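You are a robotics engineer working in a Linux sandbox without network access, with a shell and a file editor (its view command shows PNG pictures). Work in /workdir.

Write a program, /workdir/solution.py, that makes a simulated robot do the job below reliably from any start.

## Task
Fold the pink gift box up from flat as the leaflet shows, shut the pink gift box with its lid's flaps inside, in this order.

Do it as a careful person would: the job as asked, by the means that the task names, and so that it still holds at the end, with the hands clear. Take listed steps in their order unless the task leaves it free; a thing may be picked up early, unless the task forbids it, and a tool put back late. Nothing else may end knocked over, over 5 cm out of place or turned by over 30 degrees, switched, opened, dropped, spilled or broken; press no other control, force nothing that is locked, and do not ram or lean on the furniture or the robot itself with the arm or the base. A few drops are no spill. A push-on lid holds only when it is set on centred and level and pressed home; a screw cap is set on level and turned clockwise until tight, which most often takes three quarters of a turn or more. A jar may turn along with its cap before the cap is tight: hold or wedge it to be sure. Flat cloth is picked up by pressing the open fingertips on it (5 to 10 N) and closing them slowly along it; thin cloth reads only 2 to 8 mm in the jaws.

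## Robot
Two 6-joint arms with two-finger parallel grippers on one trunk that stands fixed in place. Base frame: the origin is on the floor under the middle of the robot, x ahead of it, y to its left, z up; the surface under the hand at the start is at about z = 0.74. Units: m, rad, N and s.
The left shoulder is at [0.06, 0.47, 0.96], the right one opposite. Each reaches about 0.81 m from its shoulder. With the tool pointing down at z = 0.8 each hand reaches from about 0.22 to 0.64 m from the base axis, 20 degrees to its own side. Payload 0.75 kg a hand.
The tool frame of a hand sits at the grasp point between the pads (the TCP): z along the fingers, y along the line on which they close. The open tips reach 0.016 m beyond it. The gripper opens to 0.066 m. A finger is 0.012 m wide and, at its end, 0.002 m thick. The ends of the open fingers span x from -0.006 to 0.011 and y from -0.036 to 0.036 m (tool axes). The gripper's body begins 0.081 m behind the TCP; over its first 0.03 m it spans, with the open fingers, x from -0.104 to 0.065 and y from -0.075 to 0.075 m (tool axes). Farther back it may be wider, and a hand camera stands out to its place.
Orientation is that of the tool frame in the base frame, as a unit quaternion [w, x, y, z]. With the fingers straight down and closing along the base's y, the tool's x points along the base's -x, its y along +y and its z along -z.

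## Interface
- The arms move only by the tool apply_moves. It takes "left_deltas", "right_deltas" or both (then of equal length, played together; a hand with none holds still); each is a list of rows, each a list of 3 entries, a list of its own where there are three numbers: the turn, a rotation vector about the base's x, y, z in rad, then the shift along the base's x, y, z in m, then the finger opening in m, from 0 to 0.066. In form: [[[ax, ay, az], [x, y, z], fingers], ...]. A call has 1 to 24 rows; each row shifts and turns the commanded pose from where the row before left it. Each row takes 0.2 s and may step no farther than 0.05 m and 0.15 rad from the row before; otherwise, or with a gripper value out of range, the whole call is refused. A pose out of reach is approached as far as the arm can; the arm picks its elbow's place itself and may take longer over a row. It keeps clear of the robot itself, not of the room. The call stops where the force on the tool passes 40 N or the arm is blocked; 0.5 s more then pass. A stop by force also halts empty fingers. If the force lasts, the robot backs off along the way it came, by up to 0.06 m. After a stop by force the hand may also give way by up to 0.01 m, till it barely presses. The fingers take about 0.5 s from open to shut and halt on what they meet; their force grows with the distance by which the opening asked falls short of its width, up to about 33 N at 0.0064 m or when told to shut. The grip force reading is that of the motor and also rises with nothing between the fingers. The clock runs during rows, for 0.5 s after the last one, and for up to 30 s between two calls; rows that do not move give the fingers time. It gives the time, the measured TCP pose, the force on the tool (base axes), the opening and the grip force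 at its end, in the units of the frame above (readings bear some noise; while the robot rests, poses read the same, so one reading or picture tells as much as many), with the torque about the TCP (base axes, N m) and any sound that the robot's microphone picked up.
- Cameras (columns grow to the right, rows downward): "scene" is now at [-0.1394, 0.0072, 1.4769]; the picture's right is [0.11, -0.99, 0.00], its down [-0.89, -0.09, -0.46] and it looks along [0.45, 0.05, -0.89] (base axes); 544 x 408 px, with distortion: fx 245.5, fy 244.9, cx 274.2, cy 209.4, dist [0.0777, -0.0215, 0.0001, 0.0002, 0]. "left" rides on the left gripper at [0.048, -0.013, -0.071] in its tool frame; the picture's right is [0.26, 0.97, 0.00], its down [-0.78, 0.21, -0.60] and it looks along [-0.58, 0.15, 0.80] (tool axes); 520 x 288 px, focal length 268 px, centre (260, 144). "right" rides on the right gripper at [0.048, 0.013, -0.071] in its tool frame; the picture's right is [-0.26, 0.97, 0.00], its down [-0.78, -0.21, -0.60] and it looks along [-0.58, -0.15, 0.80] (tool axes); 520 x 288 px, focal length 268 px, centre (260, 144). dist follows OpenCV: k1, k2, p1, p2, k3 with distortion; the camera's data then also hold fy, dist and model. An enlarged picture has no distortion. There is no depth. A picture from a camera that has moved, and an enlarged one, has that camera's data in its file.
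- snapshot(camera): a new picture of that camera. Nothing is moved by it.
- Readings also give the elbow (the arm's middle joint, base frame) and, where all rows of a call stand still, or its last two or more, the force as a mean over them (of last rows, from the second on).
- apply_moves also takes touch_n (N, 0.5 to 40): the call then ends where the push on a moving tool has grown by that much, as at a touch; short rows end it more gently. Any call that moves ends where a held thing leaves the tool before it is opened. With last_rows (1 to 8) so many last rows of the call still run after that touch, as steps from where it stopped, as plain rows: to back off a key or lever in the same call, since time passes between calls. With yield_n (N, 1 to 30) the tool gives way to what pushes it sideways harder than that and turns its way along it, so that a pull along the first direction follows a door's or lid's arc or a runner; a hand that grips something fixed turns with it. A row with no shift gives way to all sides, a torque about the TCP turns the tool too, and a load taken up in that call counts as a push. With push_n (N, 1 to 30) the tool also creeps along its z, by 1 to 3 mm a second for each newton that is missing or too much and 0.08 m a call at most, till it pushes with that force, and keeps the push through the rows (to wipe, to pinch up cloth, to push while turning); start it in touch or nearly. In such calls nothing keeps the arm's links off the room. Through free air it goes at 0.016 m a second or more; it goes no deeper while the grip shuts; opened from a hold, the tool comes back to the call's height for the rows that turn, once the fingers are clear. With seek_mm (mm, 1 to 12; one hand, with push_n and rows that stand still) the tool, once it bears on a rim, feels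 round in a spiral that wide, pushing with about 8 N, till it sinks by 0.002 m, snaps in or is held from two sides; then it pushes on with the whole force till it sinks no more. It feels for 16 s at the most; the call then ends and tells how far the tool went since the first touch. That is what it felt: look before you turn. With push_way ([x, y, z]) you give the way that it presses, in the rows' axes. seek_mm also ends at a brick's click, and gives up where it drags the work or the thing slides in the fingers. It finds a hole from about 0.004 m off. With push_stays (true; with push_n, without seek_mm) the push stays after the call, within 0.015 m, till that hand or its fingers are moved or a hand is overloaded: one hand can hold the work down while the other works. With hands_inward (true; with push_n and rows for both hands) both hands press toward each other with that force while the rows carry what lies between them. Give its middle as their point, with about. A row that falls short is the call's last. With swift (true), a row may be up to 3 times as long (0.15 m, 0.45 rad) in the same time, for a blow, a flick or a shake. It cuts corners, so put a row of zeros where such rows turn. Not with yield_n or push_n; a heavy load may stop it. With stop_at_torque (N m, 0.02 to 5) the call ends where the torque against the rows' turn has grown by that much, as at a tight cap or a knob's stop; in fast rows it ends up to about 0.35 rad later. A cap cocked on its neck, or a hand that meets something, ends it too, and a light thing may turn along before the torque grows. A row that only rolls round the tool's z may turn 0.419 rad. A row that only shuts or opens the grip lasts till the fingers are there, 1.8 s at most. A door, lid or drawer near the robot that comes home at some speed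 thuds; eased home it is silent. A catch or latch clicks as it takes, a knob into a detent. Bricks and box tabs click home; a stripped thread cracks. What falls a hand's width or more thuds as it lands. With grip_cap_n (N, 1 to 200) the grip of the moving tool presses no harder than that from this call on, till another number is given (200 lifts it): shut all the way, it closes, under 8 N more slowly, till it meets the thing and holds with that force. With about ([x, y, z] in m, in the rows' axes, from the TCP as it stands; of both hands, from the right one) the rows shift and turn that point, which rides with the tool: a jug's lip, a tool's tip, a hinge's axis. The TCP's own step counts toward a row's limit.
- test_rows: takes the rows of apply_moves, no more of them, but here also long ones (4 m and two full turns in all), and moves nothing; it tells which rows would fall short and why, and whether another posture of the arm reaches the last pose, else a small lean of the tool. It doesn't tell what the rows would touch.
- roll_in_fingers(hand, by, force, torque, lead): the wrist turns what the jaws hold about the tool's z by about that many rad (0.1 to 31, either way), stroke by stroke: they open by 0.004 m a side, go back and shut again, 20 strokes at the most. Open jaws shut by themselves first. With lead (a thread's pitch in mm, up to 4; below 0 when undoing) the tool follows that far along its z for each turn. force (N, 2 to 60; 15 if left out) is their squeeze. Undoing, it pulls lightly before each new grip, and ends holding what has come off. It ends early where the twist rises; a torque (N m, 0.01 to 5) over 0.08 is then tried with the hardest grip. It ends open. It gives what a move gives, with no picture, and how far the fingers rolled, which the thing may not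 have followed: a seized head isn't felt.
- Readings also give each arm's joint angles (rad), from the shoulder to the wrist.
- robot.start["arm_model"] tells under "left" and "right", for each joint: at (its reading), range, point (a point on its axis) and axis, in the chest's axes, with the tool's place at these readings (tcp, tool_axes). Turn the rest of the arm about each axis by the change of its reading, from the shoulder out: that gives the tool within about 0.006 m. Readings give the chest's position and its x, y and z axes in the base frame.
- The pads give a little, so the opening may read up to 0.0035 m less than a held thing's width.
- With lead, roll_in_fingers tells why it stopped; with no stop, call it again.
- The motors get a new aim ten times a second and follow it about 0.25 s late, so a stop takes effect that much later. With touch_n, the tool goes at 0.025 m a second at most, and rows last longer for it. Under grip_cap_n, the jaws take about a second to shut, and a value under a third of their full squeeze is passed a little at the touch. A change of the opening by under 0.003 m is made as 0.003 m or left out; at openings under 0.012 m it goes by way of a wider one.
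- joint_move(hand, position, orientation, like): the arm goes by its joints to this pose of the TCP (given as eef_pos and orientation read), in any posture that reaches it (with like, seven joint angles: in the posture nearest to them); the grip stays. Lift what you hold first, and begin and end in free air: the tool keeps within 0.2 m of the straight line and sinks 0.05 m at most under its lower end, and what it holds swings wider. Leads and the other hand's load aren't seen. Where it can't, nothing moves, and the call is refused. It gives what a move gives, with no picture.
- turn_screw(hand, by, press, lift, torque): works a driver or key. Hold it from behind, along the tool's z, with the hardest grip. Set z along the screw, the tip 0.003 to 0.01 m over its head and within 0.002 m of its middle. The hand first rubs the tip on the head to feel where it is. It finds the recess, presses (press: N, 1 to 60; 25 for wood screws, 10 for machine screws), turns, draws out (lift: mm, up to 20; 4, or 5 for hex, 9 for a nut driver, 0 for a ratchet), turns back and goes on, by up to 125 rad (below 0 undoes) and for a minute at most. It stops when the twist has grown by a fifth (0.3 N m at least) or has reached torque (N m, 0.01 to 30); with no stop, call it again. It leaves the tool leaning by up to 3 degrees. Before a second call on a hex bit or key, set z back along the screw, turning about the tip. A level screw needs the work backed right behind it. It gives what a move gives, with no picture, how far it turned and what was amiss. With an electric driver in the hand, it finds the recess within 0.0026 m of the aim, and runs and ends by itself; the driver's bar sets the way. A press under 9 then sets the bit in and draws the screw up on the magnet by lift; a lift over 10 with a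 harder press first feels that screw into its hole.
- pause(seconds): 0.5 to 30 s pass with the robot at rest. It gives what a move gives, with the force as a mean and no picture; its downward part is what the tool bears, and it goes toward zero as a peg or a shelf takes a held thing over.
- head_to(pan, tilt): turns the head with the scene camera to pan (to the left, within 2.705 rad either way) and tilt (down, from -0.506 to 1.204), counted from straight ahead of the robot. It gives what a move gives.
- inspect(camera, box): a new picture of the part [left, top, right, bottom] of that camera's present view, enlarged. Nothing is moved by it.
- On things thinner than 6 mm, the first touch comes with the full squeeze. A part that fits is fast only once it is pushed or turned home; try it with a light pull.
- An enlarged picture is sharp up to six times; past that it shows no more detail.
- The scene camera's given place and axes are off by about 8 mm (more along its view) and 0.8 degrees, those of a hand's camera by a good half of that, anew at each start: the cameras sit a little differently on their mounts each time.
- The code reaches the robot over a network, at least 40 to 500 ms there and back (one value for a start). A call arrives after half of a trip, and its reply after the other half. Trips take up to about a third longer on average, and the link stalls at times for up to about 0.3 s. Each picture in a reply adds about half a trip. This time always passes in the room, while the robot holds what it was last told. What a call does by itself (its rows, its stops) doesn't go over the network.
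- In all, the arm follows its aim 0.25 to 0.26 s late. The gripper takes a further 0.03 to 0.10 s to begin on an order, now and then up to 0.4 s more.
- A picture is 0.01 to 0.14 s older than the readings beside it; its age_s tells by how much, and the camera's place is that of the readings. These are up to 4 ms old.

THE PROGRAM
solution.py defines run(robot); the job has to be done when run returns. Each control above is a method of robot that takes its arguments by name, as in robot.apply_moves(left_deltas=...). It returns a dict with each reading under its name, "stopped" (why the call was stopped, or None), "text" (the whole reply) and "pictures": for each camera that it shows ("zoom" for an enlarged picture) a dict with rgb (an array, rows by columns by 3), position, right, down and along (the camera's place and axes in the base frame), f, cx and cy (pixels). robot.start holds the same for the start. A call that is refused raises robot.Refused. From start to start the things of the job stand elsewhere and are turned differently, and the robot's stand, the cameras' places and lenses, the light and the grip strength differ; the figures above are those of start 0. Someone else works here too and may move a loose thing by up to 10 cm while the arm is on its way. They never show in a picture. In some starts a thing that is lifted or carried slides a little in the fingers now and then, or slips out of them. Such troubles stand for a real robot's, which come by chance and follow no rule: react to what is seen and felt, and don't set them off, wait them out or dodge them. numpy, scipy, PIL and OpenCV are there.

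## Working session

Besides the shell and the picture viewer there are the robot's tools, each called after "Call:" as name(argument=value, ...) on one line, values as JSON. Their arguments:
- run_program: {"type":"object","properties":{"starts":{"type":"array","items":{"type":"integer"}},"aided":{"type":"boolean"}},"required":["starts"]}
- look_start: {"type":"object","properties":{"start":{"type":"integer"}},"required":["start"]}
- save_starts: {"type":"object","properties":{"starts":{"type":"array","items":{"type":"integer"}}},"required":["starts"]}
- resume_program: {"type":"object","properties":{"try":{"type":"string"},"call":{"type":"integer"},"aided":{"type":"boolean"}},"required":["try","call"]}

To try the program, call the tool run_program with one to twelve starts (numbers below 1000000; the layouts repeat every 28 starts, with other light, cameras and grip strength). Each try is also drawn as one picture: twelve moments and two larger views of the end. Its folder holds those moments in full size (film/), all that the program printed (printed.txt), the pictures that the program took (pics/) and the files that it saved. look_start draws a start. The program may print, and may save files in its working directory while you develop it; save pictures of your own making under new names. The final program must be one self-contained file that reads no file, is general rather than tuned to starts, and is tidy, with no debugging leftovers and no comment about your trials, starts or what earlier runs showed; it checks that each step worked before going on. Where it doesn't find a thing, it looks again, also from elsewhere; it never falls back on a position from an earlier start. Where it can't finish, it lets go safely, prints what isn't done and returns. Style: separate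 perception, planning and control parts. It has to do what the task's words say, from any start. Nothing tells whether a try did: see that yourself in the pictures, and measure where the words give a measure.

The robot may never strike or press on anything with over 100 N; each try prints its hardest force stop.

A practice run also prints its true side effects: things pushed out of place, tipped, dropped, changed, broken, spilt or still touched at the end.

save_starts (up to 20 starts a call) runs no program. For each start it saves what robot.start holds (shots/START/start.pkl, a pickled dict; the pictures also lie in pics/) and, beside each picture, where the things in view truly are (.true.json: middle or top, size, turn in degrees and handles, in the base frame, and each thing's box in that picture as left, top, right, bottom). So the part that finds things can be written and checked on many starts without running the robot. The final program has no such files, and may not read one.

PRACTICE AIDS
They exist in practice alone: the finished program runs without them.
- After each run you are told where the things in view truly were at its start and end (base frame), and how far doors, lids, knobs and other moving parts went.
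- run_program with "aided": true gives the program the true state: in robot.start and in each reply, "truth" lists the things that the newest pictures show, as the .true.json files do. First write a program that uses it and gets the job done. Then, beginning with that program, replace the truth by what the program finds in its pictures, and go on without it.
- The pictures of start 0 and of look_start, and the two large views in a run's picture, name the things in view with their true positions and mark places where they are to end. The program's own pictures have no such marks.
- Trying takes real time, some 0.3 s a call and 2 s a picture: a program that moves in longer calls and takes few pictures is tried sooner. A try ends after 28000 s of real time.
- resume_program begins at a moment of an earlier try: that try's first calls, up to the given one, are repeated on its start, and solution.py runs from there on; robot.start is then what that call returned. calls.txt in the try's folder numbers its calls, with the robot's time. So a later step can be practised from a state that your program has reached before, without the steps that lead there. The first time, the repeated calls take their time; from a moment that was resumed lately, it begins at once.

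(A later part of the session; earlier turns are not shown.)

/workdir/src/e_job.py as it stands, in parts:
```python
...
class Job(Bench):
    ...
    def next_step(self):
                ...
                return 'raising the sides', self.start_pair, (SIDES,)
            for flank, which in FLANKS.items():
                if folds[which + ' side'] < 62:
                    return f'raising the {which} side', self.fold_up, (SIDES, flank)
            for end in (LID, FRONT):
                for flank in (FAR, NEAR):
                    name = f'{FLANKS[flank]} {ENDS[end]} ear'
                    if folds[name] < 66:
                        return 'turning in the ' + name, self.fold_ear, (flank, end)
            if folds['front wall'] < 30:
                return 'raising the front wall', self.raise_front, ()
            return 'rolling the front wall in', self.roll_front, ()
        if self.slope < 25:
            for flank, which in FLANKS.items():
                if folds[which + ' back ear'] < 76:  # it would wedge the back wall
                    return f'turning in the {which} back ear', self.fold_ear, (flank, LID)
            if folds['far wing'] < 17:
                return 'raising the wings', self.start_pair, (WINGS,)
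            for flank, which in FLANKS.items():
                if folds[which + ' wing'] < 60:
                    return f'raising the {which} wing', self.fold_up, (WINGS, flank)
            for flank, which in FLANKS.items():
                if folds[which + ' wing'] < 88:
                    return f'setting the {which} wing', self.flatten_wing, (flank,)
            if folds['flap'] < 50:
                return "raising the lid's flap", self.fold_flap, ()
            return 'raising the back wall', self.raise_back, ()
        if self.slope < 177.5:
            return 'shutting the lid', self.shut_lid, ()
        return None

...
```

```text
truly, parts that move: pink gift box inner wall turns from 90 (shut) to 0 (open) degrees: -0 at the start, -0 to 110.6 on the way, 85.7 at the end; pink gift box wall top turns from 90 (shut) to 0 (open) degrees: -0 at the start, -0.2 to 98.8 on the way, 93.3 at the end; pink gift box front wall turns from 90 (shut) to 0 (open) degrees: -0 at the start, -5.7 to 91.6 on the way, 89.4 at the end; pink gift box right front ear turns from 90 (shut) to 0 (open) degrees: 0 at the start, -1 to 153.4 on the way, 89.5 at the end; pink gift box left front ear turns from 90 (shut) to 0 (open) degrees: -0 at the start, -0.9 to 144.9 on the way, 89.5 at the end; pink gift box right back ear turns from 90 (shut) to 0 (open) degrees: 0 at the start, -1 to 154.3 on the way, 89.3 at the end; pink gift box right side turns from 90 (shut) to 0 (open) degrees: 0 at the start, 0 to 135 on the way, 89.6 at the end; pink gift box right lid wing turns from 90 (shut) to 0 (open) degrees: 0 at the start, -1.5 to 172 on the way, 99.2 at the end
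While looking at the box: the box is not in sight.
While looking at the box: the box is not in sight.
While looking at the box: the box is not in sight.
While looking at the box: the box is not in sight.

start 0: the program ran to its end; ended at 1059 s after 535 calls; force stops 0; side effects: none; picture: runs/079_start0/film.png
truly, at the start (base frame, m): pink gift box middle [0.471, 0.002, 0.741], turned -1.0 degrees; pink gift box left front ear middle [0.356, -0.096, 0.741], turned to -0.0 degrees (shut 90.0, open 0.0); pink gift box inner wall middle [0.468, -0.146, 0.741], turned to 0.0 degrees (shut 90.0, open 0.0); pink gift box wall top middle [0.468, -0.122, 0.741], turned to -0.0 degrees (shut 90.0, open 0.0); pink gift box left back ear middle [0.36, 0.102, 0.741], turned to 0.0 degrees (shut 90.0, open 0.0); pink gift box front wall middle [0.469, -0.097, 0.741], turned to -0.0 degrees (shut 90.0, open 0.0); pink gift box left lid wing middle [0.372, 0.198, 0.741], turned to 0.0 degrees (shut 90.0, open 0.0); pink gift box left side middle [0.358, 0.004, 0.741], turned to 0.0 degrees (shut 90.0, open 0.0); pink gift box back wall middle [0.473, 0.1, 0.741], turned to -0.0 degrees (shut 90.0, open 0.0); pink gift box lid middle [0.475, 0.193, 0.741], turned to 0.0 degrees (shut 90.0, open 0.0); pink gift box right front ear middle [0.582, -0.101, 0.741], turned to -0.0 degrees (shut 90.0, open 0.0); pink gift box lid flap middle [0.477, 0.281, 0.741], turned to 0.0 degrees (shut 90.0, open 0.0); pink gift box right side middle [0.584, -0.001, 0.741], turned to 0.0 degrees (shut 90.0, open 0.0); pink gift box right back ear middle [0.586, 0.097, 0.741], turned to 0.0 degrees (shut 90.0, open 0.0); pink gift box right lid wing middle [0.579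, 0.193, 0.741], turned to 0.0 degrees (shut 90.0, open 0.0); leaflet middle [0.743, -0.09, 0.873], turned -89.0 degrees
truly, at the end (base frame, m): pink gift box middle [0.419, 0.007, 0.741], turned -2.0 degrees; pink gift box wall top middle [0.416, -0.066, 0.785], turned to 89.7 degrees (shut 90.0, open 0.0); pink gift box front wall middle [0.416, -0.069, 0.763], turned to 89.3 degrees (shut 90.0, open 0.0); pink gift box inner wall middle [0.416, -0.062, 0.763], turned to 89.3 degrees (shut 90.0, open 0.0); pink gift box lid flap middle [0.417, -0.058, 0.765], turned to 85.9 degrees (shut 90.0, open 0.0); pink gift box left back ear middle [0.355, 0.084, 0.763], turned to 89.3 degrees (shut 90.0, open 0.0); pink gift box back wall middle [0.422, 0.085, 0.763], turned to 87.2 degrees (shut 90.0, open 0.0); pink gift box lid middle [0.419, 0.015, 0.784], turned to 93.5 degrees (shut 90.0, open 0.0); pink gift box left lid wing middle [0.335, 0.015, 0.767], turned to 98.4 degrees (shut 90.0, open 0.0); pink gift box left side middle [0.328, 0.011, 0.763], turned to 89.4 degrees (shut 90.0, open 0.0); pink gift box right lid wing middle [0.504, 0.009, 0.767], turned to 98.8 degrees (shut 90.0, open 0.0); pink gift box right side middle [0.511, 0.004, 0.763], turned to 89.2 degrees (shut 90.0, open 0.0); blue vent cap middle [0.495, 0.56, 0.748], turned -90.0 degrees; leaflet middle [0.743, -0.09, 0.873], turned -89.0 degrees; refill bottle middle [0.585, 0.56, 0.767], turned -90.0 degrees
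truly, parts that move: pink gift box left front ear turns from 90 (shut) to 0 (open) degrees: -0 at the start, -1.1 to 153.3 on the way, 89.5 at the end; pink gift box inner wall turns from 90 (shut) to 0 (open) degrees: 0 at the start, 0 to 111.8 on the way, 89.3 at the end; pink gift box wall top turns from 90 (shut) to 0 (open) degrees: -0 at the start, -0.3 to 98.4 on the way, 89.7 at the end; pink gift box left back ear turns from 90 (shut) to 0 (open) degrees: 0 at the start, -1.1 to 151 on the way, 89.3 at the end; pink gift box front wall turns from 90 (shut) to 0 (open) degrees: -0 at the start, -1.6 to 91.2 on the way, 89.3 at the end; pink gift box left lid wing turns from 90 (shut) to 0 (open) degrees: 0 at the start, -1.4 to 172 on the way, 98.4 at the end; pink gift box left side turns from 90 (shut) to 0 (open) degrees: 0 at the start, 0 to 135.1 on the way, 89.4 at the end; pink gift box back wall turns from 90 (shut) to 0 (open) degrees: -0 at the start, -3.5 to 90.6 on the way, 87.2 at the end

start 1: the program ran to its end; ended at 935 s after 530 calls; force stops 0; side effects: none; picture: runs/079_start1/film.png
truly, at the start (base frame, m): pink gift box middle [0.488, -0.023, 0.741], turned 11.0 degrees; pink gift box left front ear middle [0.396, -0.143, 0.741], turned to -0.0 degrees (shut 90.0, open 0.0); pink gift box inner wall middle [0.516, -0.167, 0.741], turned to 0.0 degrees (shut 90.0, open 0.0); pink gift box wall top middle [0.512, -0.143, 0.741], turned to -0.0 degrees (shut 90.0, open 0.0); pink gift box left side middle [0.377, -0.044, 0.741], turned to 0.0 degrees (shut 90.0, open 0.0); pink gift box front wall middle [0.507, -0.119, 0.741], turned to -0.0 degrees (shut 90.0, open 0.0); pink gift box left lid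 wing middle [0.35, 0.148, 0.741], turned to 0.0 degrees (shut 90.0, open 0.0); pink gift box left back ear middle [0.359, 0.052, 0.741], turned to 0.0 degrees (shut 90.0, open 0.0); pink gift box lid middle [0.452, 0.165, 0.741], turned to 0.0 degrees (shut 90.0, open 0.0); pink gift box back wall middle [0.47, 0.074, 0.741], turned to -0.0 degrees (shut 90.0, open 0.0); pink gift box lid flap middle [0.435, 0.252, 0.741], turned to 0.0 degrees (shut 90.0, open 0.0); pink gift box right front ear middle [0.618, -0.099, 0.741], turned to -0.0 degrees (shut 90.0, open 0.0); pink gift box right lid wing middle [0.553, 0.188, 0.741], turned to 0.0 degrees (shut 90.0, open 0.0); pink gift box right back ear middle [0.58, 0.095, 0.741], turned to 0.0 degrees (shut 90.0, open 0.0); pink gift box right side middle [0.599, -0.001, 0.741], turned to 0.0 degrees (shut 90.0, open 0.0)
truly, at the end (base frame, m): pink gift box middle [0.415, 0.01, 0.741], turned -2.0 degrees; pink gift box wall top middle [0.413, -0.064, 0.785], turned to 90.4 degrees (shut 90.0, open 0.0); pink gift box front wall middle [0.413, -0.067, 0.763], turned to 89.3 degrees (shut 90.0, open 0.0); pink gift box left front ear middle [0.348, -0.062, 0.763], turned to 89.5 degrees (shut 90.0, open 0.0); pink gift box inner wall middle [0.413, -0.06, 0.763], turned to 88.7 degrees (shut 90.0, open 0.0); pink gift box lid flap middle [0.413, -0.055, 0.766], turned to 86.0 degrees (shut 90.0, open 0.0); pink gift box back wall middle [0.417, 0.087, 0.763], turned to 87.2 degrees (shut 90.0, open 0.0); pink gift box left back ear middle [0.35, 0.085, 0.763], turned to 89.3 degrees (shut 90.0, open 0.0); pink gift box lid middle [0.415, 0.017, 0.784], turned to 93.5 degrees (shut 90.0, open 0.0); pink gift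 box left lid wing middle [0.33, 0.017, 0.767], turned to 97.9 degrees (shut 90.0, open 0.0); pink gift box left side middle [0.323, 0.012, 0.763], turned to 89.2 degrees (shut 90.0, open 0.0); pink gift box right lid wing middle [0.5, 0.012, 0.767], turned to 98.7 degrees (shut 90.0, open 0.0); pink gift box right side middle [0.507, 0.007, 0.763], turned to 89.2 degrees (shut 90.0, open 0.0); blue vent cap middle [0.495, 0.56, 0.748], turned -90.0 degrees; refill bottle middle [0.585, 0.56, 0.767], turned -90.0 degrees; leaflet middle [0.741, 0.013, 0.873], turned -90.0 degrees
truly, parts that move: pink gift box left front ear turns from 90 (shut) to 0 (open) degrees: -0 at the start, -0.8 to 154.3 on the way, 89.5 at the end; pink gift box inner wall turns from 90 (shut) to 0 (open) degrees: 0 at the start, 0 to 110.7 on the way, 88.7 at the end; pink gift box wall top turns from 90 (shut) to 0 (open) degrees: -0 at the start, -0.2 to 98.7 on the way, 90.4 at the end; pink gift box left side turns from 90 (shut) to 0 (open) degrees: 0 at the start, 0 to 134.9 on the way, 89.2 at the end; pink gift box front wall turns from 90 (shut) to 0 (open) degrees: -0 at the start, -3.4 to 91.5 on the way, 89.3 at the end; pink gift box left lid wing turns from 90 (shut) to 0 (open) degrees: 0 at the start, -1.4 to 172 on the way, 97.9 at the end; pink gift box left back ear turns from 90 (shut) to 0 (open) degrees: 0 at the start, -0.8 to 153.1 on the way, 89.3 at the end; pink gift box lid turns from 90 (shut) to 0 (open) degrees: 0 at the start, -1.7 to 93.5 on the way, 93.5 at the end

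start 3: the program ran to its end; ended at 1248 s after 594 calls; force stops 0; side effects: none; picture: runs/079_start3/film.png
truly, at the start (base frame, m): pink gift box middle [0.467, -0.048, 0.741], turned 0.0 degrees; pink gift box left front ear middle [0.355, -0.149, 0.741], turned to -0.0 degrees (shut 90.0, open 0.0); pink gift box left lid wing middle [0.363, 0.145, 0.741], turned to 0.0 degrees (shut 90.0, open 0.0); pink gift box left back ear middle [0.354, 0.049, 0.741], turned to 0.0 degrees (shut 90.0, open 0.0); pink gift box inner wall middle [0.468, -0.196, 0.741], turned to 0.0 degrees (shut 90.0, open 0.0); pink gift box wall top middle [0.468, -0.171, 0.741], turned to -0.0 degrees (shut 90.0, open 0.0); pink gift box front wall middle [0.468, -0.146, 0.741], turned to -0.0 degrees (shut 90.0, open 0.0); pink gift box lid middle [0.466, 0.143, 0.741], turned to 0.0 degrees (shut 90.0, open 0.0); pink gift box left side middle [0.354, -0.049, 0.741], turned to 0.0 degrees (shut 90.0, open 0.0); pink gift box back wall middle [0.467, 0.05, 0.741], turned to -0.0 degrees (shut 90.0, open 0.0); pink gift box lid flap middle [0.466, 0.232, 0.741], turned to 0.0 degrees (shut 90.0, open 0.0); pink gift box right front ear middle [0.581, -0.148, 0.741], turned to -0.0 degrees (shut 90.0, open 0.0); pink gift box right lid wing middle [0.57, 0.147, 0.741], turned to 0.0 degrees (shut 90.0, open 0.0); pink gift box right side middle [0.581, -0.047, 0.741], turned to 0.0 degrees (shut 90.0, open 0.0); pink gift box right back ear middle [0.58, 0.05, 0.741], turned to 0.0 degrees (shut 90.0, open 0.0)
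truly, at the end (base frame, m): pink gift box middle [0.416, 0.002, 0.741], turned -3.0 degrees; pink gift box wall top middle [0.413, -0.071, 0.784], turned to 92.9 degrees (shut 90.0, open 0.0); pink gift box front wall middle [0.413, -0.075, 0.763], turned to 89.3 degrees (shut 90.0, open 0.0); pink gift box left front ear middle [0.348, -0.068, 0.763], turned to 89.5 degrees (shut 90.0, open 0.0); pink gift box inner wall middle [0.413, -0.068, 0.763], turned to 86.1 degrees (shut 90.0, open 0.0); pink gift box lid flap middle [0.413, -0.063, 0.765], turned to 85.7 degrees (shut 90.0, open 0.0); pink gift box left back ear middle [0.352, 0.078, 0.763], turned to 89.3 degrees (shut 90.0, open 0.0); pink gift box back wall middle [0.42, 0.08, 0.763], turned to 87.2 degrees (shut 90.0, open 0.0); pink gift box lid middle [0.416, 0.009, 0.783], turned to 93.8 degrees (shut 90.0, open 0.0); pink gift box left lid wing middle [0.332, 0.01, 0.767], turned to 98.1 degrees (shut 90.0, open 0.0); pink gift box left side middle [0.325, 0.006, 0.763], turned to 89.5 degrees (shut 90.0, open 0.0); pink gift box right lid wing middle [0.501, 0.003, 0.767], turned to 99.2 degrees (shut 90.0, open 0.0); pink gift box right side middle [0.508, -0.002, 0.763], turned to 89.5 degrees (shut 90.0, open 0.0); blue vent cap middle [0.495, 0.51, 0.748], turned -90.0 degrees; refill bottle middle [0.585, 0.51, 0.767], turned -90.0 degrees; leaflet middle [0.737, 0.015, 0.873], turned -88.0 degrees
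truly, parts that move: pink gift box left front ear turns from 90 (shut) to 0 (open) degrees: -0 at the start, -1.3 to 154.1 on the way, 89.5 at the end; pink gift box left lid wing turns from 90 (shut) to 0 (open) degrees: 0 at the start, -1.5 to 172 on the way, 98.1 at the end; pink gift box left back ear turns from 90 (shut) to 0 (open) degrees: 0 at the start, -1.3 to 154.8 on the way, 89.3 at the end; pink gift box inner wall turns from 90 (shut) to 0 (open) degrees: 0 at the start, 0 to 111.1 on the way, 86.1 at the end; pink gift box wall top turns from 90 (shut) to 0 (open) degrees: -0 at the start, -0 to 98.2 on the way, 92.9 at the end; pink gift box front wall turns from 90 (shut) to 0 (open) degrees: -0 at the start, -4.3 to 91.6 on the way, 89.3 at the end; pink gift box lid turns from 90 (shut) to 0 (open) degrees: 0 at the start, -1.9 to 93.8 on the way, 93.8 at the end; pink gift box left side turns from 90 (shut) to 0 (open) degrees: 0 at the start, 0 to 135.3 on the way, 89.5 at the end

start 4: the program ran to its end; ended at 982 s after 529 calls; force stops 0; side effects: none; picture: runs/079_start4/film.png
truly, at the start (base frame, m): pink gift box middle [0.491, -0.042, 0.741], turned 4.0 degrees; pink gift box left back ear middle [0.371, 0.048, 0.741], turned to 0.0 degrees (shut 90.0, open 0.0); pink gift box left lid wing middle [0.374, 0.145, 0.741], turned to 0.0 degrees (shut 90.0, open 0.0); pink gift box left front ear middle [0.385, -0.15, 0.741], turned to -0.0 degrees (shut 90.0, open 0.0); pink gift box left side middle [0.378, -0.05, 0.741], turned to 0.0 degrees (shut 90.0, open 0.0); pink gift box back wall middle [0.484, 0.056, 0.741], turned to -0.0 degrees (shut 90.0, open 0.0); pink gift box lid middle [0.477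, 0.149, 0.741], turned to 0.0 degrees (shut 90.0, open 0.0); pink gift box front wall middle [0.498, -0.14, 0.741], turned to -0.0 degrees (shut 90.0, open 0.0); pink gift box wall top middle [0.5, -0.165, 0.741], turned to -0.0 degrees (shut 90.0, open 0.0); pink gift box lid flap middle [0.471, 0.237, 0.741], turned to 0.0 degrees (shut 90.0, open 0.0); pink gift box inner wall middle [0.501, -0.189, 0.741], turned to 0.0 degrees (shut 90.0, open 0.0)
truly, at the end (base frame, m): pink gift box middle [0.413, 0.005, 0.741], turned -1.0 degrees; pink gift box wall top middle [0.411, -0.069, 0.784], turned to 92.2 degrees (shut 90.0, open 0.0); pink gift box front wall middle [0.411, -0.072, 0.763], turned to 89.3 degrees (shut 90.0, open 0.0); pink gift box lid flap middle [0.411, -0.06, 0.768], turned to 86.9 degrees (shut 90.0, open 0.0); pink gift box inner wall middle [0.411, -0.065, 0.763], turned to 86.8 degrees (shut 90.0, open 0.0); pink gift box back wall middle [0.415, 0.083, 0.763], turned to 87.1 degrees (shut 90.0, open 0.0); pink gift box left back ear middle [0.347, 0.08, 0.763], turned to 89.3 degrees (shut 90.0, open 0.0); pink gift box lid middle [0.413, 0.012, 0.785], turned to 92.5 degrees (shut 90.0, open 0.0); pink gift box left lid wing middle [0.328, 0.011, 0.769], turned to 98.0 degrees (shut 90.0, open 0.0); pink gift box left side middle [0.321, 0.007, 0.763], turned to 89.3 degrees (shut 90.0, open 0.0); pink gift box right lid wing middle [0.498, 0.007, 0.769], turned to 98.5 degrees (shut 90.0, open 0.0); pink gift box right side middle [0.505, 0.003, 0.763], turned to 89.3 degrees (shut 90.0, open 0.0); blue vent cap middle [0.495, 0.56, 0.748], turned -90.0 degrees; refill bottle middle [0.585, 0.56, 0.767], turned -90.0 degrees; leaflet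 middle [0.747, 0.009, 0.873], turned -90.0 degrees
truly, parts that move: pink gift box left back ear turns from 90 (shut) to 0 (open) degrees: 0 at the start, -1.4 to 152.3 on the way, 89.3 at the end; pink gift box left lid wing turns from 90 (shut) to 0 (open) degrees: 0 at the start, -1.5 to 172 on the way, 98 at the end; pink gift box left front ear turns from 90 (shut) to 0 (open) degrees: -0 at the start, -1.3 to 152.8 on the way, 89.5 at the end; pink gift box left side turns from 90 (shut) to 0 (open) degrees: 0 at the start, 0 to 135.3 on the way, 89.3 at the end; pink gift box back wall turns from 90 (shut) to 0 (open) degrees: -0 at the start, -3.7 to 90.6 on the way, 87.1 at the end; pink gift box lid turns from 90 (shut) to 0 (open) degrees: 0 at the start, -2 to 92.5 on the way, 92.5 at the end; pink gift box front wall turns from 90 (shut) to 0 (open) degrees: -0 at the start, -3 to 91.6 on the way, 89.3 at the end; pink gift box wall top turns from 90 (shut) to 0 (open) degrees: -0 at the start, -0.2 to 98.7 on the way, 92.2 at the end

start 5: the program ran to its end; ended at 955 s after 539 calls; force stops 0; side effects: none; picture: runs/079_start5/film.png
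truly, at the start (base frame, m): pink gift box middle [0.48, -0.045, 0.741], turned -2.0 degrees; pink gift box left front ear middle [0.363, -0.141, 0.741], turned to -0.0 degrees (shut 90.0, open 0.0); pink gift box inner wall middle [0.474, -0.193, 0.741], turned to 0.0 degrees (shut 90.0, open 0.0); pink gift box left back ear middle [0.371, 0.057, 0.741], turned to 0.0 degrees (shut 90.0, open 0.0); pink gift box wall top middle [0.475, -0.168, 0.741], turned to -0.0 degrees (shut 90.0, open 0.0); pink gift box front wall middle [0.476, -0.143, 0.741], turned to -0.0 degrees (shut 90.0, open 0.0); pink gift box left side middle [0.367, -0.041, 0.741], turned to 0.0 degrees (shut 90.0, open 0.0); pink gift box left lid wing middle [0.384, 0.153, 0.741], turned to 0.0 degrees (shut 90.0, open 0.0); pink gift box back wall middle [0.484, 0.053, 0.741], turned to -0.0 degrees (shut 90.0, open 0.0); pink gift box lid middle [0.488, 0.146, 0.741], turned to 0.0 degrees (shut 90.0, open 0.0); pink gift box right front ear middle [0.589, -0.15, 0.741], turned to -0.0 degrees (shut 90.0, open 0.0); pink gift box lid flap middle [0.491, 0.235, 0.741], turned to 0.0 degrees (shut 90.0, open 0.0); pink gift box right side middle [0.593, -0.05, 0.741], turned to 0.0 degrees (shut 90.0, open 0.0)
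truly, at the end (base frame, m): pink gift box middle [0.423, 0.017, 0.741], turned 1.0 degrees; pink gift box wall top middle [0.424, -0.057, 0.784], turned to 91.3 degrees (shut 90.0, open 0.0); pink gift box front wall middle [0.424, -0.06, 0.763], turned to 89.3 degrees (shut 90.0, open 0.0); pink gift box lid flap middle [0.424, -0.048, 0.77], turned to 87.2 degrees (shut 90.0, open 0.0); pink gift box inner wall middle [0.424, -0.053, 0.763], turned to 87.7 degrees (shut 90.0, open 0.0); pink gift box left back ear middle [0.355, 0.09, 0.763], turned to 89.3 degrees (shut 90.0, open 0.0); pink gift box back wall middle [0.422, 0.095, 0.763], turned to 87.0 degrees (shut 90.0, open 0.0); pink gift box lid middle [0.423, 0.024, 0.786], turned to 92.0 degrees (shut 90.0, open 0.0); pink gift box left lid wing middle [0.338, 0.02, 0.77], turned to 97.8 degrees (shut 90.0, open 0.0); pink gift box left side middle [0.331, 0.016, 0.763], turned to 89.5 degrees (shut 90.0, open 0.0); pink gift box right lid wing middle [0.507, 0.022, 0.77], turned to 99.2 degrees (shut 90.0, open 0.0); pink gift box right side middle [0.515, 0.018, 0.763], turned to 89.2 degrees (shut 90.0, open 0.0); blue vent cap middle [0.495, 0.56, 0.748], turned -90.0 degrees; refill bottle middle [0.585, 0.56, 0.767], turned -90.0 degrees; leaflet middle [0.74, -0.005, 0.873], turned -90.0 degrees
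truly, parts that move: pink gift box left front ear turns from 90 (shut) to 0 (open) degrees: -0 at the start, -0.7 to 153.1 on the way, 89.5 at the end; pink gift box inner wall turns from 90 (shut) to 0 (open) degrees: 0 at the start, 0 to 110.7 on the way, 87.7 at the end; pink gift box left back ear turns from 90 (shut) to 0 (open) degrees: 0 at the start, -0.8 to 152.7 on the way, 89.3 at the end; pink gift box wall top turns from 90 (shut) to 0 (open) degrees: -0 at the start, -0.2 to 98.1 on the way, 91.3 at the end; pink gift box front wall turns from 90 (shut) to 0 (open) degrees: -0 at the start, -2.8 to 91.4 on the way, 89.3 at the end; pink gift box left side turns from 90 (shut) to 0 (open) degrees: 0 at the start, 0 to 134.8 on the way, 89.5 at the end; pink gift box left lid wing turns from 90 (shut) to 0 (open) degrees: 0 at the start, -1.5 to 172 on the way, 97.8 at the end; pink gift box back wall turns from 90 (shut) to 0 (open) degrees: -0 at the start, -4.4 to 90.6 on the way, 87 at the end

start 6: the program ran to its end; ended at 939 s after 532 calls; force stops 0; side effects: none; picture: runs/079_start6/film.png
truly, at the start (base frame, m): pink gift box middle [0.472, -0.111, 0.741], turned -1.0 degrees; pink gift box left lid wing middle [0.372, 0.085, 0.741], turned to 0.0 degrees (shut 90.0, open 0.0); pink gift box left back ear middle [0.36, -0.011, 0.741], turned to 0.0 degrees (shut 90.0, open 0.0); pink gift box lid middle [0.475, 0.08, 0.741], turned to 0.0 degrees (shut 90.0, open 0.0); pink gift box back wall middle [0.473, -0.013, 0.741], turned to -0.0 degrees (shut 90.0, open 0.0); pink gift box left front ear middle [0.357, -0.209, 0.741], turned to -0.0 degrees (shut 90.0, open 0.0); pink gift box left side middle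 [0.358, -0.109, 0.741], turned to 0.0 degrees (shut 90.0, open 0.0); pink gift box lid flap middle [0.477, 0.169, 0.741], turned to 0.0 degrees (shut 90.0, open 0.0); pink gift box wall top middle [0.469, -0.234, 0.741], turned to -0.0 degrees (shut 90.0, open 0.0); pink gift box inner wall middle [0.469, -0.258, 0.741], turned to 0.0 degrees (shut 90.0, open 0.0); pink gift box front wall middle [0.47, -0.209, 0.741], turned to -0.0 degrees (shut 90.0, open 0.0); pink gift box right lid wing middle [0.578, 0.081, 0.741], turned to 0.0 degrees (shut 90.0, open 0.0); pink gift box right back ear middle [0.586, -0.015, 0.741], turned to 0.0 degrees (shut 90.0, open 0.0); pink gift box right front ear middle [0.583, -0.213, 0.741], turned to -0.0 degrees (shut 90.0, open 0.0); pink gift box right side middle [0.585, -0.113, 0.741], turned to 0.0 degrees (shut 90.0, open 0.0); leaflet middle [0.727, 0.0, 0.873], turned -90.0 degrees
truly, at the end (base frame, m): pink gift box middle [0.416, -0.031, 0.741], turned 1.0 degrees; pink gift box wall top middle [0.417, -0.104, 0.784], turned to 91.5 degrees (shut 90.0, open 0.0); pink gift box front wall middle [0.417, -0.107, 0.763], turned to 89.3 degrees (shut 90.0, open 0.0); pink gift box inner wall middle [0.417, -0.1, 0.763], turned to 87.6 degrees (shut 90.0, open 0.0); pink gift box lid flap middle [0.417, -0.096, 0.763], turned to 86.0 degrees (shut 90.0, open 0.0); pink gift box lid middle [0.416, -0.024, 0.782], turned to 93.8 degrees (shut 90.0, open 0.0); pink gift box left lid wing middle [0.331, -0.027, 0.766], turned to 97.5 degrees (shut 90.0, open 0.0); pink gift box left side middle [0.324, -0.032, 0.763], turned to 89.4 degrees (shut 90.0, open 0.0); pink gift box right lid wing middle [0.501, -0.025, 0.766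], turned to 98.7 degrees (shut 90.0, open 0.0); pink gift box right side middle [0.508, -0.03, 0.763], turned to 89.4 degrees (shut 90.0, open 0.0); pink gift box back wall middle [0.415, 0.047, 0.763], turned to 88.1 degrees (shut 90.0, open 0.0); pink gift box left back ear middle [0.348, 0.042, 0.763], turned to 89.4 degrees (shut 90.0, open 0.0); blue vent cap middle [0.495, 0.56, 0.748], turned -90.0 degrees; leaflet middle [0.727, 0.0, 0.873], turned -90.0 degrees; refill bottle middle [0.585, 0.56, 0.767], turned -90.0 degrees
truly, parts that move: pink gift box left lid wing turns from 90 (shut) to 0 (open) degrees: 0 at the start, -1.3 to 172 on the way, 97.5 at the end; pink gift box left back ear turns from 90 (shut) to 0 (open) degrees: 0 at the start, -0.8 to 153.9 on the way, 89.4 at the end; pink gift box lid turns from 90 (shut) to 0 (open) degrees: 0 at the start, -1.8 to 93.8 on the way, 93.8 at the end; pink gift box back wall turns from 90 (shut) to 0 (open) degrees: -0 at the start, -2.7 to 90.6 on the way, 88.1 at the end; pink gift box left front ear turns from 90 (shut) to 0 (open) degrees: -0 at the start, -0.7 to 151.4 on the way, 89.5 at the end; pink gift box left side turns from 90 (shut) to 0 (open) degrees: 0 at the start, 0 to 134.8 on the way, 89.4 at the end; pink gift box lid flap turns from 90 (shut) to 0 (open) degrees: 0 at the start, 0 to 119.1 on the way, 86 at the end; pink gift box wall top turns from 90 (shut) to 0 (open) degrees: -0 at the start, -0.3 to 97.8 on the way, 91.5 at the end

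start 7: the program ran to its end; ended at 1079 s after 532 calls; force stops 0; side effects: none; picture: runs/079_start7/film.png
truly, at the start (base frame, m): pink gift box middle [0.457, -0.088, 0.741], turned 1.0 degrees; pink gift box left front ear middle [0.346, -0.191, 0.741], turned to -0.0 degrees (shut 90.0, open 0.0); pink gift box inner wall middle [0.461, -0.235, 0.741], turned to 0.0 degrees (shut 90.0, open 0.0); pink gift box wall top middle [0.46, -0.211, 0.741], turned to -0.0 degrees (shut 90.0, open 0.0); pink gift box left back ear middle [0.342, 0.007, 0.741], turned to 0.0 degrees (shut 90.0, open 0.0); pink gift box front wall middle [0.459, -0.186, 0.741], turned to -0.0 degrees (shut 90.0, open 0.0); pink gift box left lid wing middle [0.349, 0.104, 0.741], turned to 0.0 degrees (shut 90.0, open 0.0); pink gift box left side middle [0.344, -0.09, 0.741], turned to 0.0 degrees (shut 90.0, open 0.0); pink gift box back wall middle [0.454, 0.011, 0.741], turned to -0.0 degrees (shut 90.0, open 0.0); pink gift box lid middle [0.452, 0.104, 0.741], turned to -0.0 degrees (shut 90.0, open 0.0); pink gift box right front ear middle [0.572, -0.185, 0.741], turned to -0.0 degrees (shut 90.0, open 0.0); pink gift box lid flap middle [0.45, 0.192, 0.741], turned to 0.0 degrees (shut 90.0, open 0.0); pink gift box right side middle [0.57, -0.085, 0.741], turned to 0.0 degrees (shut 90.0, open 0.0); pink gift box right lid wing middle [0.555, 0.109, 0.741], turned to 0.0 degrees (shut 90.0, open 0.0); pink gift box right back ear middle [0.567, 0.013, 0.741], turned to 0.0 degrees (shut 90.0, open 0.0)
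truly, at the end (base frame, m): pink gift box middle [0.417, 0.005, 0.741], turned -1.0 degrees; pink gift box wall top middle [0.415, -0.069, 0.784], turned to 94.1 degrees (shut 90.0, open 0.0); pink gift box front wall middle [0.415, -0.072, 0.763], turned to 89.3 degrees (shut 90.0, open 0.0); pink gift box lid flap middle [0.415, -0.06, 0.773], turned to 88.0 degrees (shut 90.0, open 0.0); pink gift box inner wall middle [0.415, -0.065, 0.763], turned to 85.0 degrees (shut 90.0, open 0.0); pink gift box left back ear middle [0.351, 0.08, 0.763], turned to 89.3 degrees (shut 90.0, open 0.0); pink gift box back wall middle [0.418, 0.083, 0.763], turned to 86.9 degrees (shut 90.0, open 0.0); pink gift box lid middle [0.417, 0.012, 0.787], turned to 90.9 degrees (shut 90.0, open 0.0); pink gift box left lid wing middle [0.332, 0.01, 0.771], turned to 98.3 degrees (shut 90.0, open 0.0); pink gift box left side middle [0.325, 0.007, 0.763], turned to 89.6 degrees (shut 90.0, open 0.0); pink gift box right lid wing middle [0.501, 0.007, 0.771], turned to 99.4 degrees (shut 90.0, open 0.0); pink gift box right side middle [0.508, 0.003, 0.763], turned to 89.6 degrees (shut 90.0, open 0.0); blue vent cap middle [0.495, 0.51, 0.748], turned -90.0 degrees; refill bottle middle [0.585, 0.51, 0.767], turned -90.0 degrees; leaflet middle [0.738, -0.05, 0.873], turned -88.0 degrees; parts block middle [0.53, 0.61, 0.763], turned -90.0 degrees
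truly, parts that move: pink gift box left front ear turns from 90 (shut) to 0 (open) degrees: -0 at the start, -1.2 to 154.5 on the way, 89.5 at the end; pink gift box inner wall turns from 90 (shut) to 0 (open) degrees: 0 at the start, 0 to 109.8 on the way, 85 at the end; pink gift box wall top turns from 90 (shut) to 0 (open) degrees: -0 at the start, -0.2 to 98.7 on the way, 94.1 at the end; pink gift box left back ear turns from 90 (shut) to 0 (open) degrees: 0 at the start, -1.2 to 153.7 on the way, 89.3 at the end; pink gift box front wall turns from 90 (shut) to 0 (open) degrees: -0 at the start, -2.8 to 91.3 on the way, 89.3 at the end; pink gift box left lid wing turns from 90 (shut) to 0 (open) degrees: 0 at the start, -1.5 to 172 on the way, 98.3 at the end; pink gift box left side turns from 90 (shut) to 0 (open) degrees: 0 at the start, 0 to 135.2 on the way, 89.6 at the end; pink gift box back wall turns from 90 (shut) to 0 (open) degrees: -0 at the start, -3.9 to 90.6 on the way, 86.9 at the end

start 8: the program ran to its end; ended at 1174 s after 571 calls; force stops 0; side effects: none; picture: runs/079_start8/film.png
truly, at the start (base frame, m): pink gift box middle [0.472, -0.006, 0.741], turned -13.0 degrees; pink gift box left lid wing middle [0.417, 0.207, 0.741], turned to 0.0 degrees (shut 90.0, open 0.0); pink gift box left back ear middle [0.385, 0.115, 0.741], turned to 0.0 degrees (shut 90.0, open 0.0); pink gift box lid middle [0.517, 0.18, 0.741], turned to 0.0 degrees (shut 90.0, open 0.0); pink gift box back wall middle [0.495, 0.09, 0.741], turned to -0.0 degrees (shut 90.0, open 0.0); pink gift box left side middle [0.362, 0.021, 0.741], turned to 0.0 degrees (shut 90.0, open 0.0); pink gift box lid flap middle [0.537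, 0.267, 0.741], turned to 0.0 degrees (shut 90.0, open 0.0); pink gift box left front ear middle [0.339, -0.077, 0.741], turned to 0.0 degrees (shut 90.0, open 0.0); pink gift box inner wall middle [0.438, -0.149, 0.741], turned to 0.0 degrees (shut 90.0, open 0.0); pink gift box right lid wing middle [0.618, 0.159, 0.741], turned to 0.0 degrees (shut 90.0, open 0.0); pink gift box wall top middle [0.444, -0.125, 0.741], turned to -0.0 degrees (shut 90.0, open 0.0); pink gift box front wall middle [0.449, -0.101, 0.741], turned to -0.0 degrees (shut 90.0, open 0.0); pink gift box right back ear middle [0.605, 0.063, 0.741], turned to 0.0 degrees (shut 90.0, open 0.0); pink gift box right side middle [0.582, -0.032, 0.741], turned to 0.0 degrees (shut 90.0, open 0.0); pink gift box right front ear middle [0.559, -0.129, 0.741], turned to -0.0 degrees (shut 90.0, open 0.0); leaflet middle [0.741, 0.02, 0.873], turned -90.0 degrees
truly, at the end (base frame, m): pink gift box middle [0.417, 0.009, 0.741], turned 1.0 degrees; pink gift box wall top middle [0.418, -0.065, 0.785], turned to 89.6 degrees (shut 90.0, open 0.0); pink gift box front wall middle [0.419, -0.068, 0.763], turned to 89.3 degrees (shut 90.0, open 0.0); pink gift box inner wall middle [0.418, -0.061, 0.763], turned to 89.4 degrees (shut 90.0, open 0.0); pink gift box lid flap middle [0.418, -0.057, 0.761], turned to 86.6 degrees (shut 90.0, open 0.0); pink gift box back wall middle [0.416, 0.086, 0.763], turned to 89.2 degrees (shut 90.0, open 0.0); pink gift box left back ear middle [0.349, 0.081, 0.763], turned to 89.5 degrees (shut 90.0, open 0.0); pink gift box lid middle [0.417, 0.014, 0.781], turned to 93.4 degrees (shut 90.0, open 0.0); pink gift box left side middle [0.326, 0.007, 0.763], turned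 to 89.4 degrees (shut 90.0, open 0.0); pink gift box left lid wing middle [0.333, 0.011, 0.765], turned to 99.1 degrees (shut 90.0, open 0.0); pink gift box right lid wing middle [0.502, 0.014, 0.765], turned to 99.4 degrees (shut 90.0, open 0.0); pink gift box right side middle [0.509, 0.01, 0.763], turned to 89.4 degrees (shut 90.0, open 0.0); blue vent cap middle [0.495, 0.56, 0.748], turned -90.0 degrees; refill bottle middle [0.585, 0.56, 0.767], turned -90.0 degrees; leaflet middle [0.741, 0.02, 0.873], turned -90.0 degrees
truly, parts that move: pink gift box left lid wing turns from 90 (shut) to 0 (open) degrees: 0 at the start, -1.4 to 172 on the way, 99.1 at the end; pink gift box left back ear turns from 90 (shut) to 0 (open) degrees: 0 at the start, -1.4 to 152.4 on the way, 89.5 at the end; pink gift box lid turns from 90 (shut) to 0 (open) degrees: 0 at the start, -1.8 to 93.4 on the way, 93.4 at the end; pink gift box back wall turns from 90 (shut) to 0 (open) degrees: -0 at the start, -3.6 to 90.6 on the way, 89.2 at the end; pink gift box left side turns from 90 (shut) to 0 (open) degrees: 0 at the start, 0 to 135.4 on the way, 89.4 at the end; pink gift box lid flap turns from 90 (shut) to 0 (open) degrees: 0 at the start, 0 to 136.7 on the way, 86.6 at the end; pink gift box left front ear turns from 90 (shut) to 0 (open) degrees: 0 at the start, -1.4 to 154.2 on the way, 89.5 at the end; pink gift box inner wall turns from 90 (shut) to 0 (open) degrees: 0 at the start, 0 to 111.1 on the way, 89.4 at the end
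While rolling the front wall in: the front wall does not close.

start 18: the program ran to its end; ended at 1078 s after 569 calls; force stops 2, the hardest at 40 N; side effects: none; picture: runs/079_start18/film.png
truly, at the start (base frame, m): pink gift box middle [0.462, -0.069, 0.741], turned 1.0 degrees; pink gift box left front ear middle [0.35, -0.171, 0.741], turned to -0.0 degrees (shut 90.0, open 0.0); pink gift box inner wall middle [0.463, -0.217, 0.741], turned to 0.0 degrees (shut 90.0, open 0.0); pink gift box wall top middle [0.463, -0.193, 0.741], turned to -0.0 degrees (shut 90.0, open 0.0); pink gift box front wall middle [0.463, -0.168, 0.741], turned to -0.0 degrees (shut 90.0, open 0.0); pink gift box left side middle [0.348, -0.071, 0.741], turned to 0.0 degrees (shut 90.0, open 0.0); pink gift box right front ear middle [0.576, -0.169, 0.741], turned to -0.0 degrees (shut 90.0, open 0.0); pink gift box left back ear middle [0.348, 0.027, 0.741], turned to 0.0 degrees (shut 90.0, open 0.0); pink gift box left lid wing middle [0.357, 0.124, 0.741], turned to 0.0 degrees (shut 90.0, open 0.0); pink gift box right side middle [0.575, -0.068, 0.741], turned to 0.0 degrees (shut 90.0, open 0.0); pink gift box back wall middle [0.461, 0.029, 0.741], turned to -0.0 degrees (shut 90.0, open 0.0); pink gift box lid middle [0.46, 0.122, 0.741], turned to 0.0 degrees (shut 90.0, open 0.0); pink gift box right back ear middle [0.574, 0.029, 0.741], turned to 0.0 degrees (shut 90.0, open 0.0); pink gift box lid flap middle [0.459, 0.21, 0.741], turned to 0.0 degrees (shut 90.0, open 0.0); pink gift box right lid wing middle [0.563, 0.126, 0.741], turned to 0.0 degrees (shut 90.0, open 0.0); leaflet middle [0.741, 0.02, 0.873], turned -90.0 degrees
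truly, at the end (base frame, m): pink gift box middle [0.423, 0.01, 0.741], turned -2.0 degrees; pink gift box wall top middle [0.421, -0.064, 0.784], turned to 93.3 degrees (shut 90.0, open 0.0); pink gift box front wall middle [0.421, -0.067, 0.763], turned to 89.3 degrees (shut 90.0, open 0.0); pink gift box inner wall middle [0.421, -0.06, 0.763], turned to 85.8 degrees (shut 90.0, open 0.0); pink gift box lid flap middle [0.421, -0.056, 0.763], turned to 84.9 degrees (shut 90.0, open 0.0); pink gift box back wall middle [0.425, 0.087, 0.763], turned to 87.3 degrees (shut 90.0, open 0.0); pink gift box lid middle [0.423, 0.017, 0.782], turned to 94.6 degrees (shut 90.0, open 0.0); pink gift box left side middle [0.332, 0.012, 0.763], turned to 91.1 degrees (shut 90.0, open 0.0); pink gift box left lid wing middle [0.339, 0.017, 0.766], turned to 98.2 degrees (shut 90.0, open 0.0); pink gift box right lid wing middle [0.508, 0.012, 0.766], turned to 99.5 degrees (shut 90.0, open 0.0); pink gift box right side middle [0.515, 0.007, 0.763], turned to 89.6 degrees (shut 90.0, open 0.0); blue vent cap middle [0.495, 0.56, 0.748], turned -90.0 degrees; refill bottle middle [0.585, 0.56, 0.767], turned -90.0 degrees; leaflet middle [0.741, 0.02, 0.873], turned -90.0 degrees
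truly, parts that move: pink gift box left front ear turns from 90 (shut) to 0 (open) degrees: -0 at the start, -1 to 152.7 on the way, 89.6 at the end; pink gift box inner wall turns from 90 (shut) to 0 (open) degrees: 0 at the start, 0 to 110.7 on the way, 85.8 at the end; pink gift box wall top turns from 90 (shut) to 0 (open) degrees: -0 at the start, -0.2 to 98 on the way, 93.3 at the end; pink gift box front wall turns from 90 (shut) to 0 (open) degrees: -0 at the start, -3.6 to 91.5 on the way, 89.3 at the end; pink gift box left side turns from 90 (shut) to 0 (open) degrees: 0 at the start, 0 to 135.1 on the way, 91.1 at the end; pink gift box right front ear turns from 90 (shut) to 0 (open) degrees: -0 at the start, -0 to 147 on the way, 89.5 at the end; pink gift box left back ear turns from 90 (shut) to 0 (open) degrees: 0 at the start, -1.1 to 151.5 on the way, 89.4 at the end; pink gift box left lid wing turns from 90 (shut) to 0 (open) degrees: 0 at the start, -1.5 to 172 on the way, 98.2 at the end
While raising the lid's flap: a move was stopped in row 4 (left hand): the force on the tool passed its limit at 40 N.
While shutting the lid: a move was stopped in row 1 (right hand): the force on the tool passed its limit at 40 N.
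```

```bash
cd /workdir; dev/o 79 17 | sed -n '/== shutting/,$p' | cut -c1-200; for s in 18 8 11; do echo "--- $s"; dev/o 79 $s | grep -B3 -A4 MISHAP | cut -c1-190; done
```

```text
485 == shutting the lid t=1118
516  seen 419 -24 -0.6   IW=86 WT=93 lid=60 NBE=90(saw 85) BW=91 FS=89(saw 95) FBE=90(saw 84)
539  seen 342 180 89.1 tilt 8 ERR -198 -84 -89.2 IW=86(saw 90) WT=93(saw 89) flap=84 lid=95 FBE=89(saw 84) BW=87 FS=90(saw 95) NBE=89(saw 85)
539 MISHAP the box is not in sight survey:1126/read_creases:1798/read_creases:1110
540   . 342 181 89
547  seen 346 148 88.7 tilt 8 ERR -165 -80 -88.9 IW=86(saw 90) WT=93(saw 89) FBE=89(saw 84) FS=90(saw 95) NBE=89(saw 85)
547 MISHAP the box is not in sight survey:1126/read_creases:1798/read_creases:1110
548   . 346 148 89
555  seen 346 241 89.7 tilt 8 ERR -260 -78 -89.8 IW=86(saw 90) WT=93(saw 89) FBE=89(saw 84) FS=90(saw 95) NBE=89(saw 85)
555 MISHAP the box is not in sight survey:1126/read_creases:1798/read_creases:1110
556   . 346 241 90
563  seen 347 176 89.1 tilt 8 ERR -194 -79 -89.2 IW=86(saw 90) WT=93(saw 89) FBE=89(saw 84) FS=90(saw 95) NBE=89(saw 85)
563 MISHAP the box is not in sight survey:1126/read_creases:1798/read_creases:1110
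564   . 347 176 89
564 UNDONE shutting the lid
564 end t=1291
--- 18
415  seen 368 -164 -1.6   IW=97(saw 90) WT=82(saw 90) FW=100
415 == raising the lid's flap t=775
435 !! stopped in row 4 (left hand): the force on the tool passed its limit at 40 N 
435 MISHAP a move was stopped in row 4 (left hand): the force on the tool passed its limit at 40 N fold_flap:1570/take:1358/come:1203
436   . 357 -90 -1 L[-65 261 16]e[0 0 0]w66 F[ 23 167  4]e[3 2 1]w0
445  seen 357 -91 -1.3   IW=97(saw 90) WT=82(saw 90)
445 == raising the lid's flap t=822
468  seen 355 -93 -1.6   IW=97(saw 90) flap=64 WT=82(saw 90)
--
498  seen 382 68 -1.9   IW=99(saw 90) WT=80(saw 90) BW=37 FBE=84
498 == shutting the lid t=928
520 !! stopped in row 1 (right hand): the force on the tool passed its limit at 40 N 
520 MISHAP a move was stopped in row 1 (right hand): the force on the tool passed its limit at 40 N shut_lid:1649/swing_lid_over:1590/hold_down:1216
521   . 421 24 0 NBE=87 F[ -8 -73 30]e[0 0 0]w0
531  seen 421 24 0.3   IW=99(saw 90) WT=80(saw 90) NBE=87
531 == shutting the lid t=990
550  seen 420 17 -0.6   IW=86(saw 90) WT=93 lid=57 NBE=90(saw 84) BW=90 FBE=90(saw 83)
--- 8
223 == raising the front wall t=439
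256  seen 426 -44 2.8   WT=1(saw 7) FW=41
256 == rolling the front wall in t=497
289 MISHAP the front wall does not close roll_front:1524/squeeze_front:1499
290   . 427 -40 7 IW=68 WT=92 FW=88 NFE=90 FFE=90 NS=89 FS=92 L[96 33 28]e[3 1 9]w2 F[ 17 -68 24]e[5 5 9]w17
298  seen 427 -44 7.5   IW=39 WT=56 FW=52
298 == rolling the front wall in t=587
337 !! heard: click, click
--- 11
296 !! heard: click, click
304  seen 413 -47 0.6   IW=97(saw 90) NFE=90 WT=82(saw 90) FW=89 NS=89 FFE=90 FS=91
304 == raising the wings t=555
328 MISHAP the fingers missed the card start_pair:1397/take:1364/shut_on_card:1232
329   . 377 -198 1 L[ 16 251  4]e[ 1 -2 1]w0 F[-85 178 23]e[4 2 3]w0
338  seen 377 -198 0.6   IW=97(saw 90) WT=82(saw 90)
338 == raising the wings t=632
370  seen 384 -204 2.2   IW=97(saw 90) WT=82(saw 90) NW=73 FW=24
```

```bash
cd /workdir; for s in 0 1 2 3 4 5 6 7 8 11 17 18; do echo "$s: $(dev/o 79 $s | grep '==' | sed 's/^[0-9]* == //; s/ t=.*//; s/raising the/R/; s/turning in the/T/; s/setting the/S/; s/rolling the front wall in/roll/; s/shutting the lid/shut/; s/ ear//' | tr '\n' ',' | sed 's/finding the box,R sides,R far side,T far back,T near back,T far front,T near front,R front wall,/../')"; done; cat dev/film.py | head -5
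```

```text
0: ..roll,R wings,R far wing,S near wing,S far wing,R lid's flap,R back wall,shut,end,
1: ..roll,R wings,R far wing,S near wing,S far wing,R lid's flap,R back wall,shut,end,
2: ..roll,R wings,R far wing,S near wing,S far wing,R lid's flap,R back wall,shut,shut,end,
3: ..roll,R wings,R far wing,S near wing,S far wing,R lid's flap,R back wall,shut,shut,end,
4: ..roll,R wings,R far wing,S near wing,S far wing,R lid's flap,R back wall,shut,end,
5: ..roll,R wings,R far wing,S near wing,S far wing,R lid's flap,R back wall,shut,end,
6: ..roll,R wings,R far wing,S near wing,S far wing,R lid's flap,R back wall,shut,end,
7: ..roll,R wings,R far wing,S near wing,S far wing,R lid's flap,R back wall,shut,end,
8: ..roll,roll,R wings,R far wing,S near wing,S far wing,R lid's flap,R back wall,shut,end,
11: ..roll,R wings,R wings,R far wing,S near wing,S far wing,R lid's flap,R back wall,shut,shut,end,
17: ..roll,R wings,R far wing,S near wing,S far wing,R lid's flap,R back wall,shut,
18: ..roll,R wings,R far wing,S near wing,S far wing,R lid's flap,R lid's flap,R back wall,shut,shut,end,
"""film RUN START FROM TO [cam] [cols]: sheet of logged pictures"""
exec(open('/workdir/dev/w.py').read())
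r,st,a,b=map(int,sys.argv[1:5]); cam=sys.argv[5] if len(sys.argv)>5 else 'scene'; cols=int(sys.argv[6]) if len(sys.argv)>6 else 3; crop=float(sys.argv[7]) if len(sys.argv)>7 else 0
ims=[]
for e in log(r,st):
```

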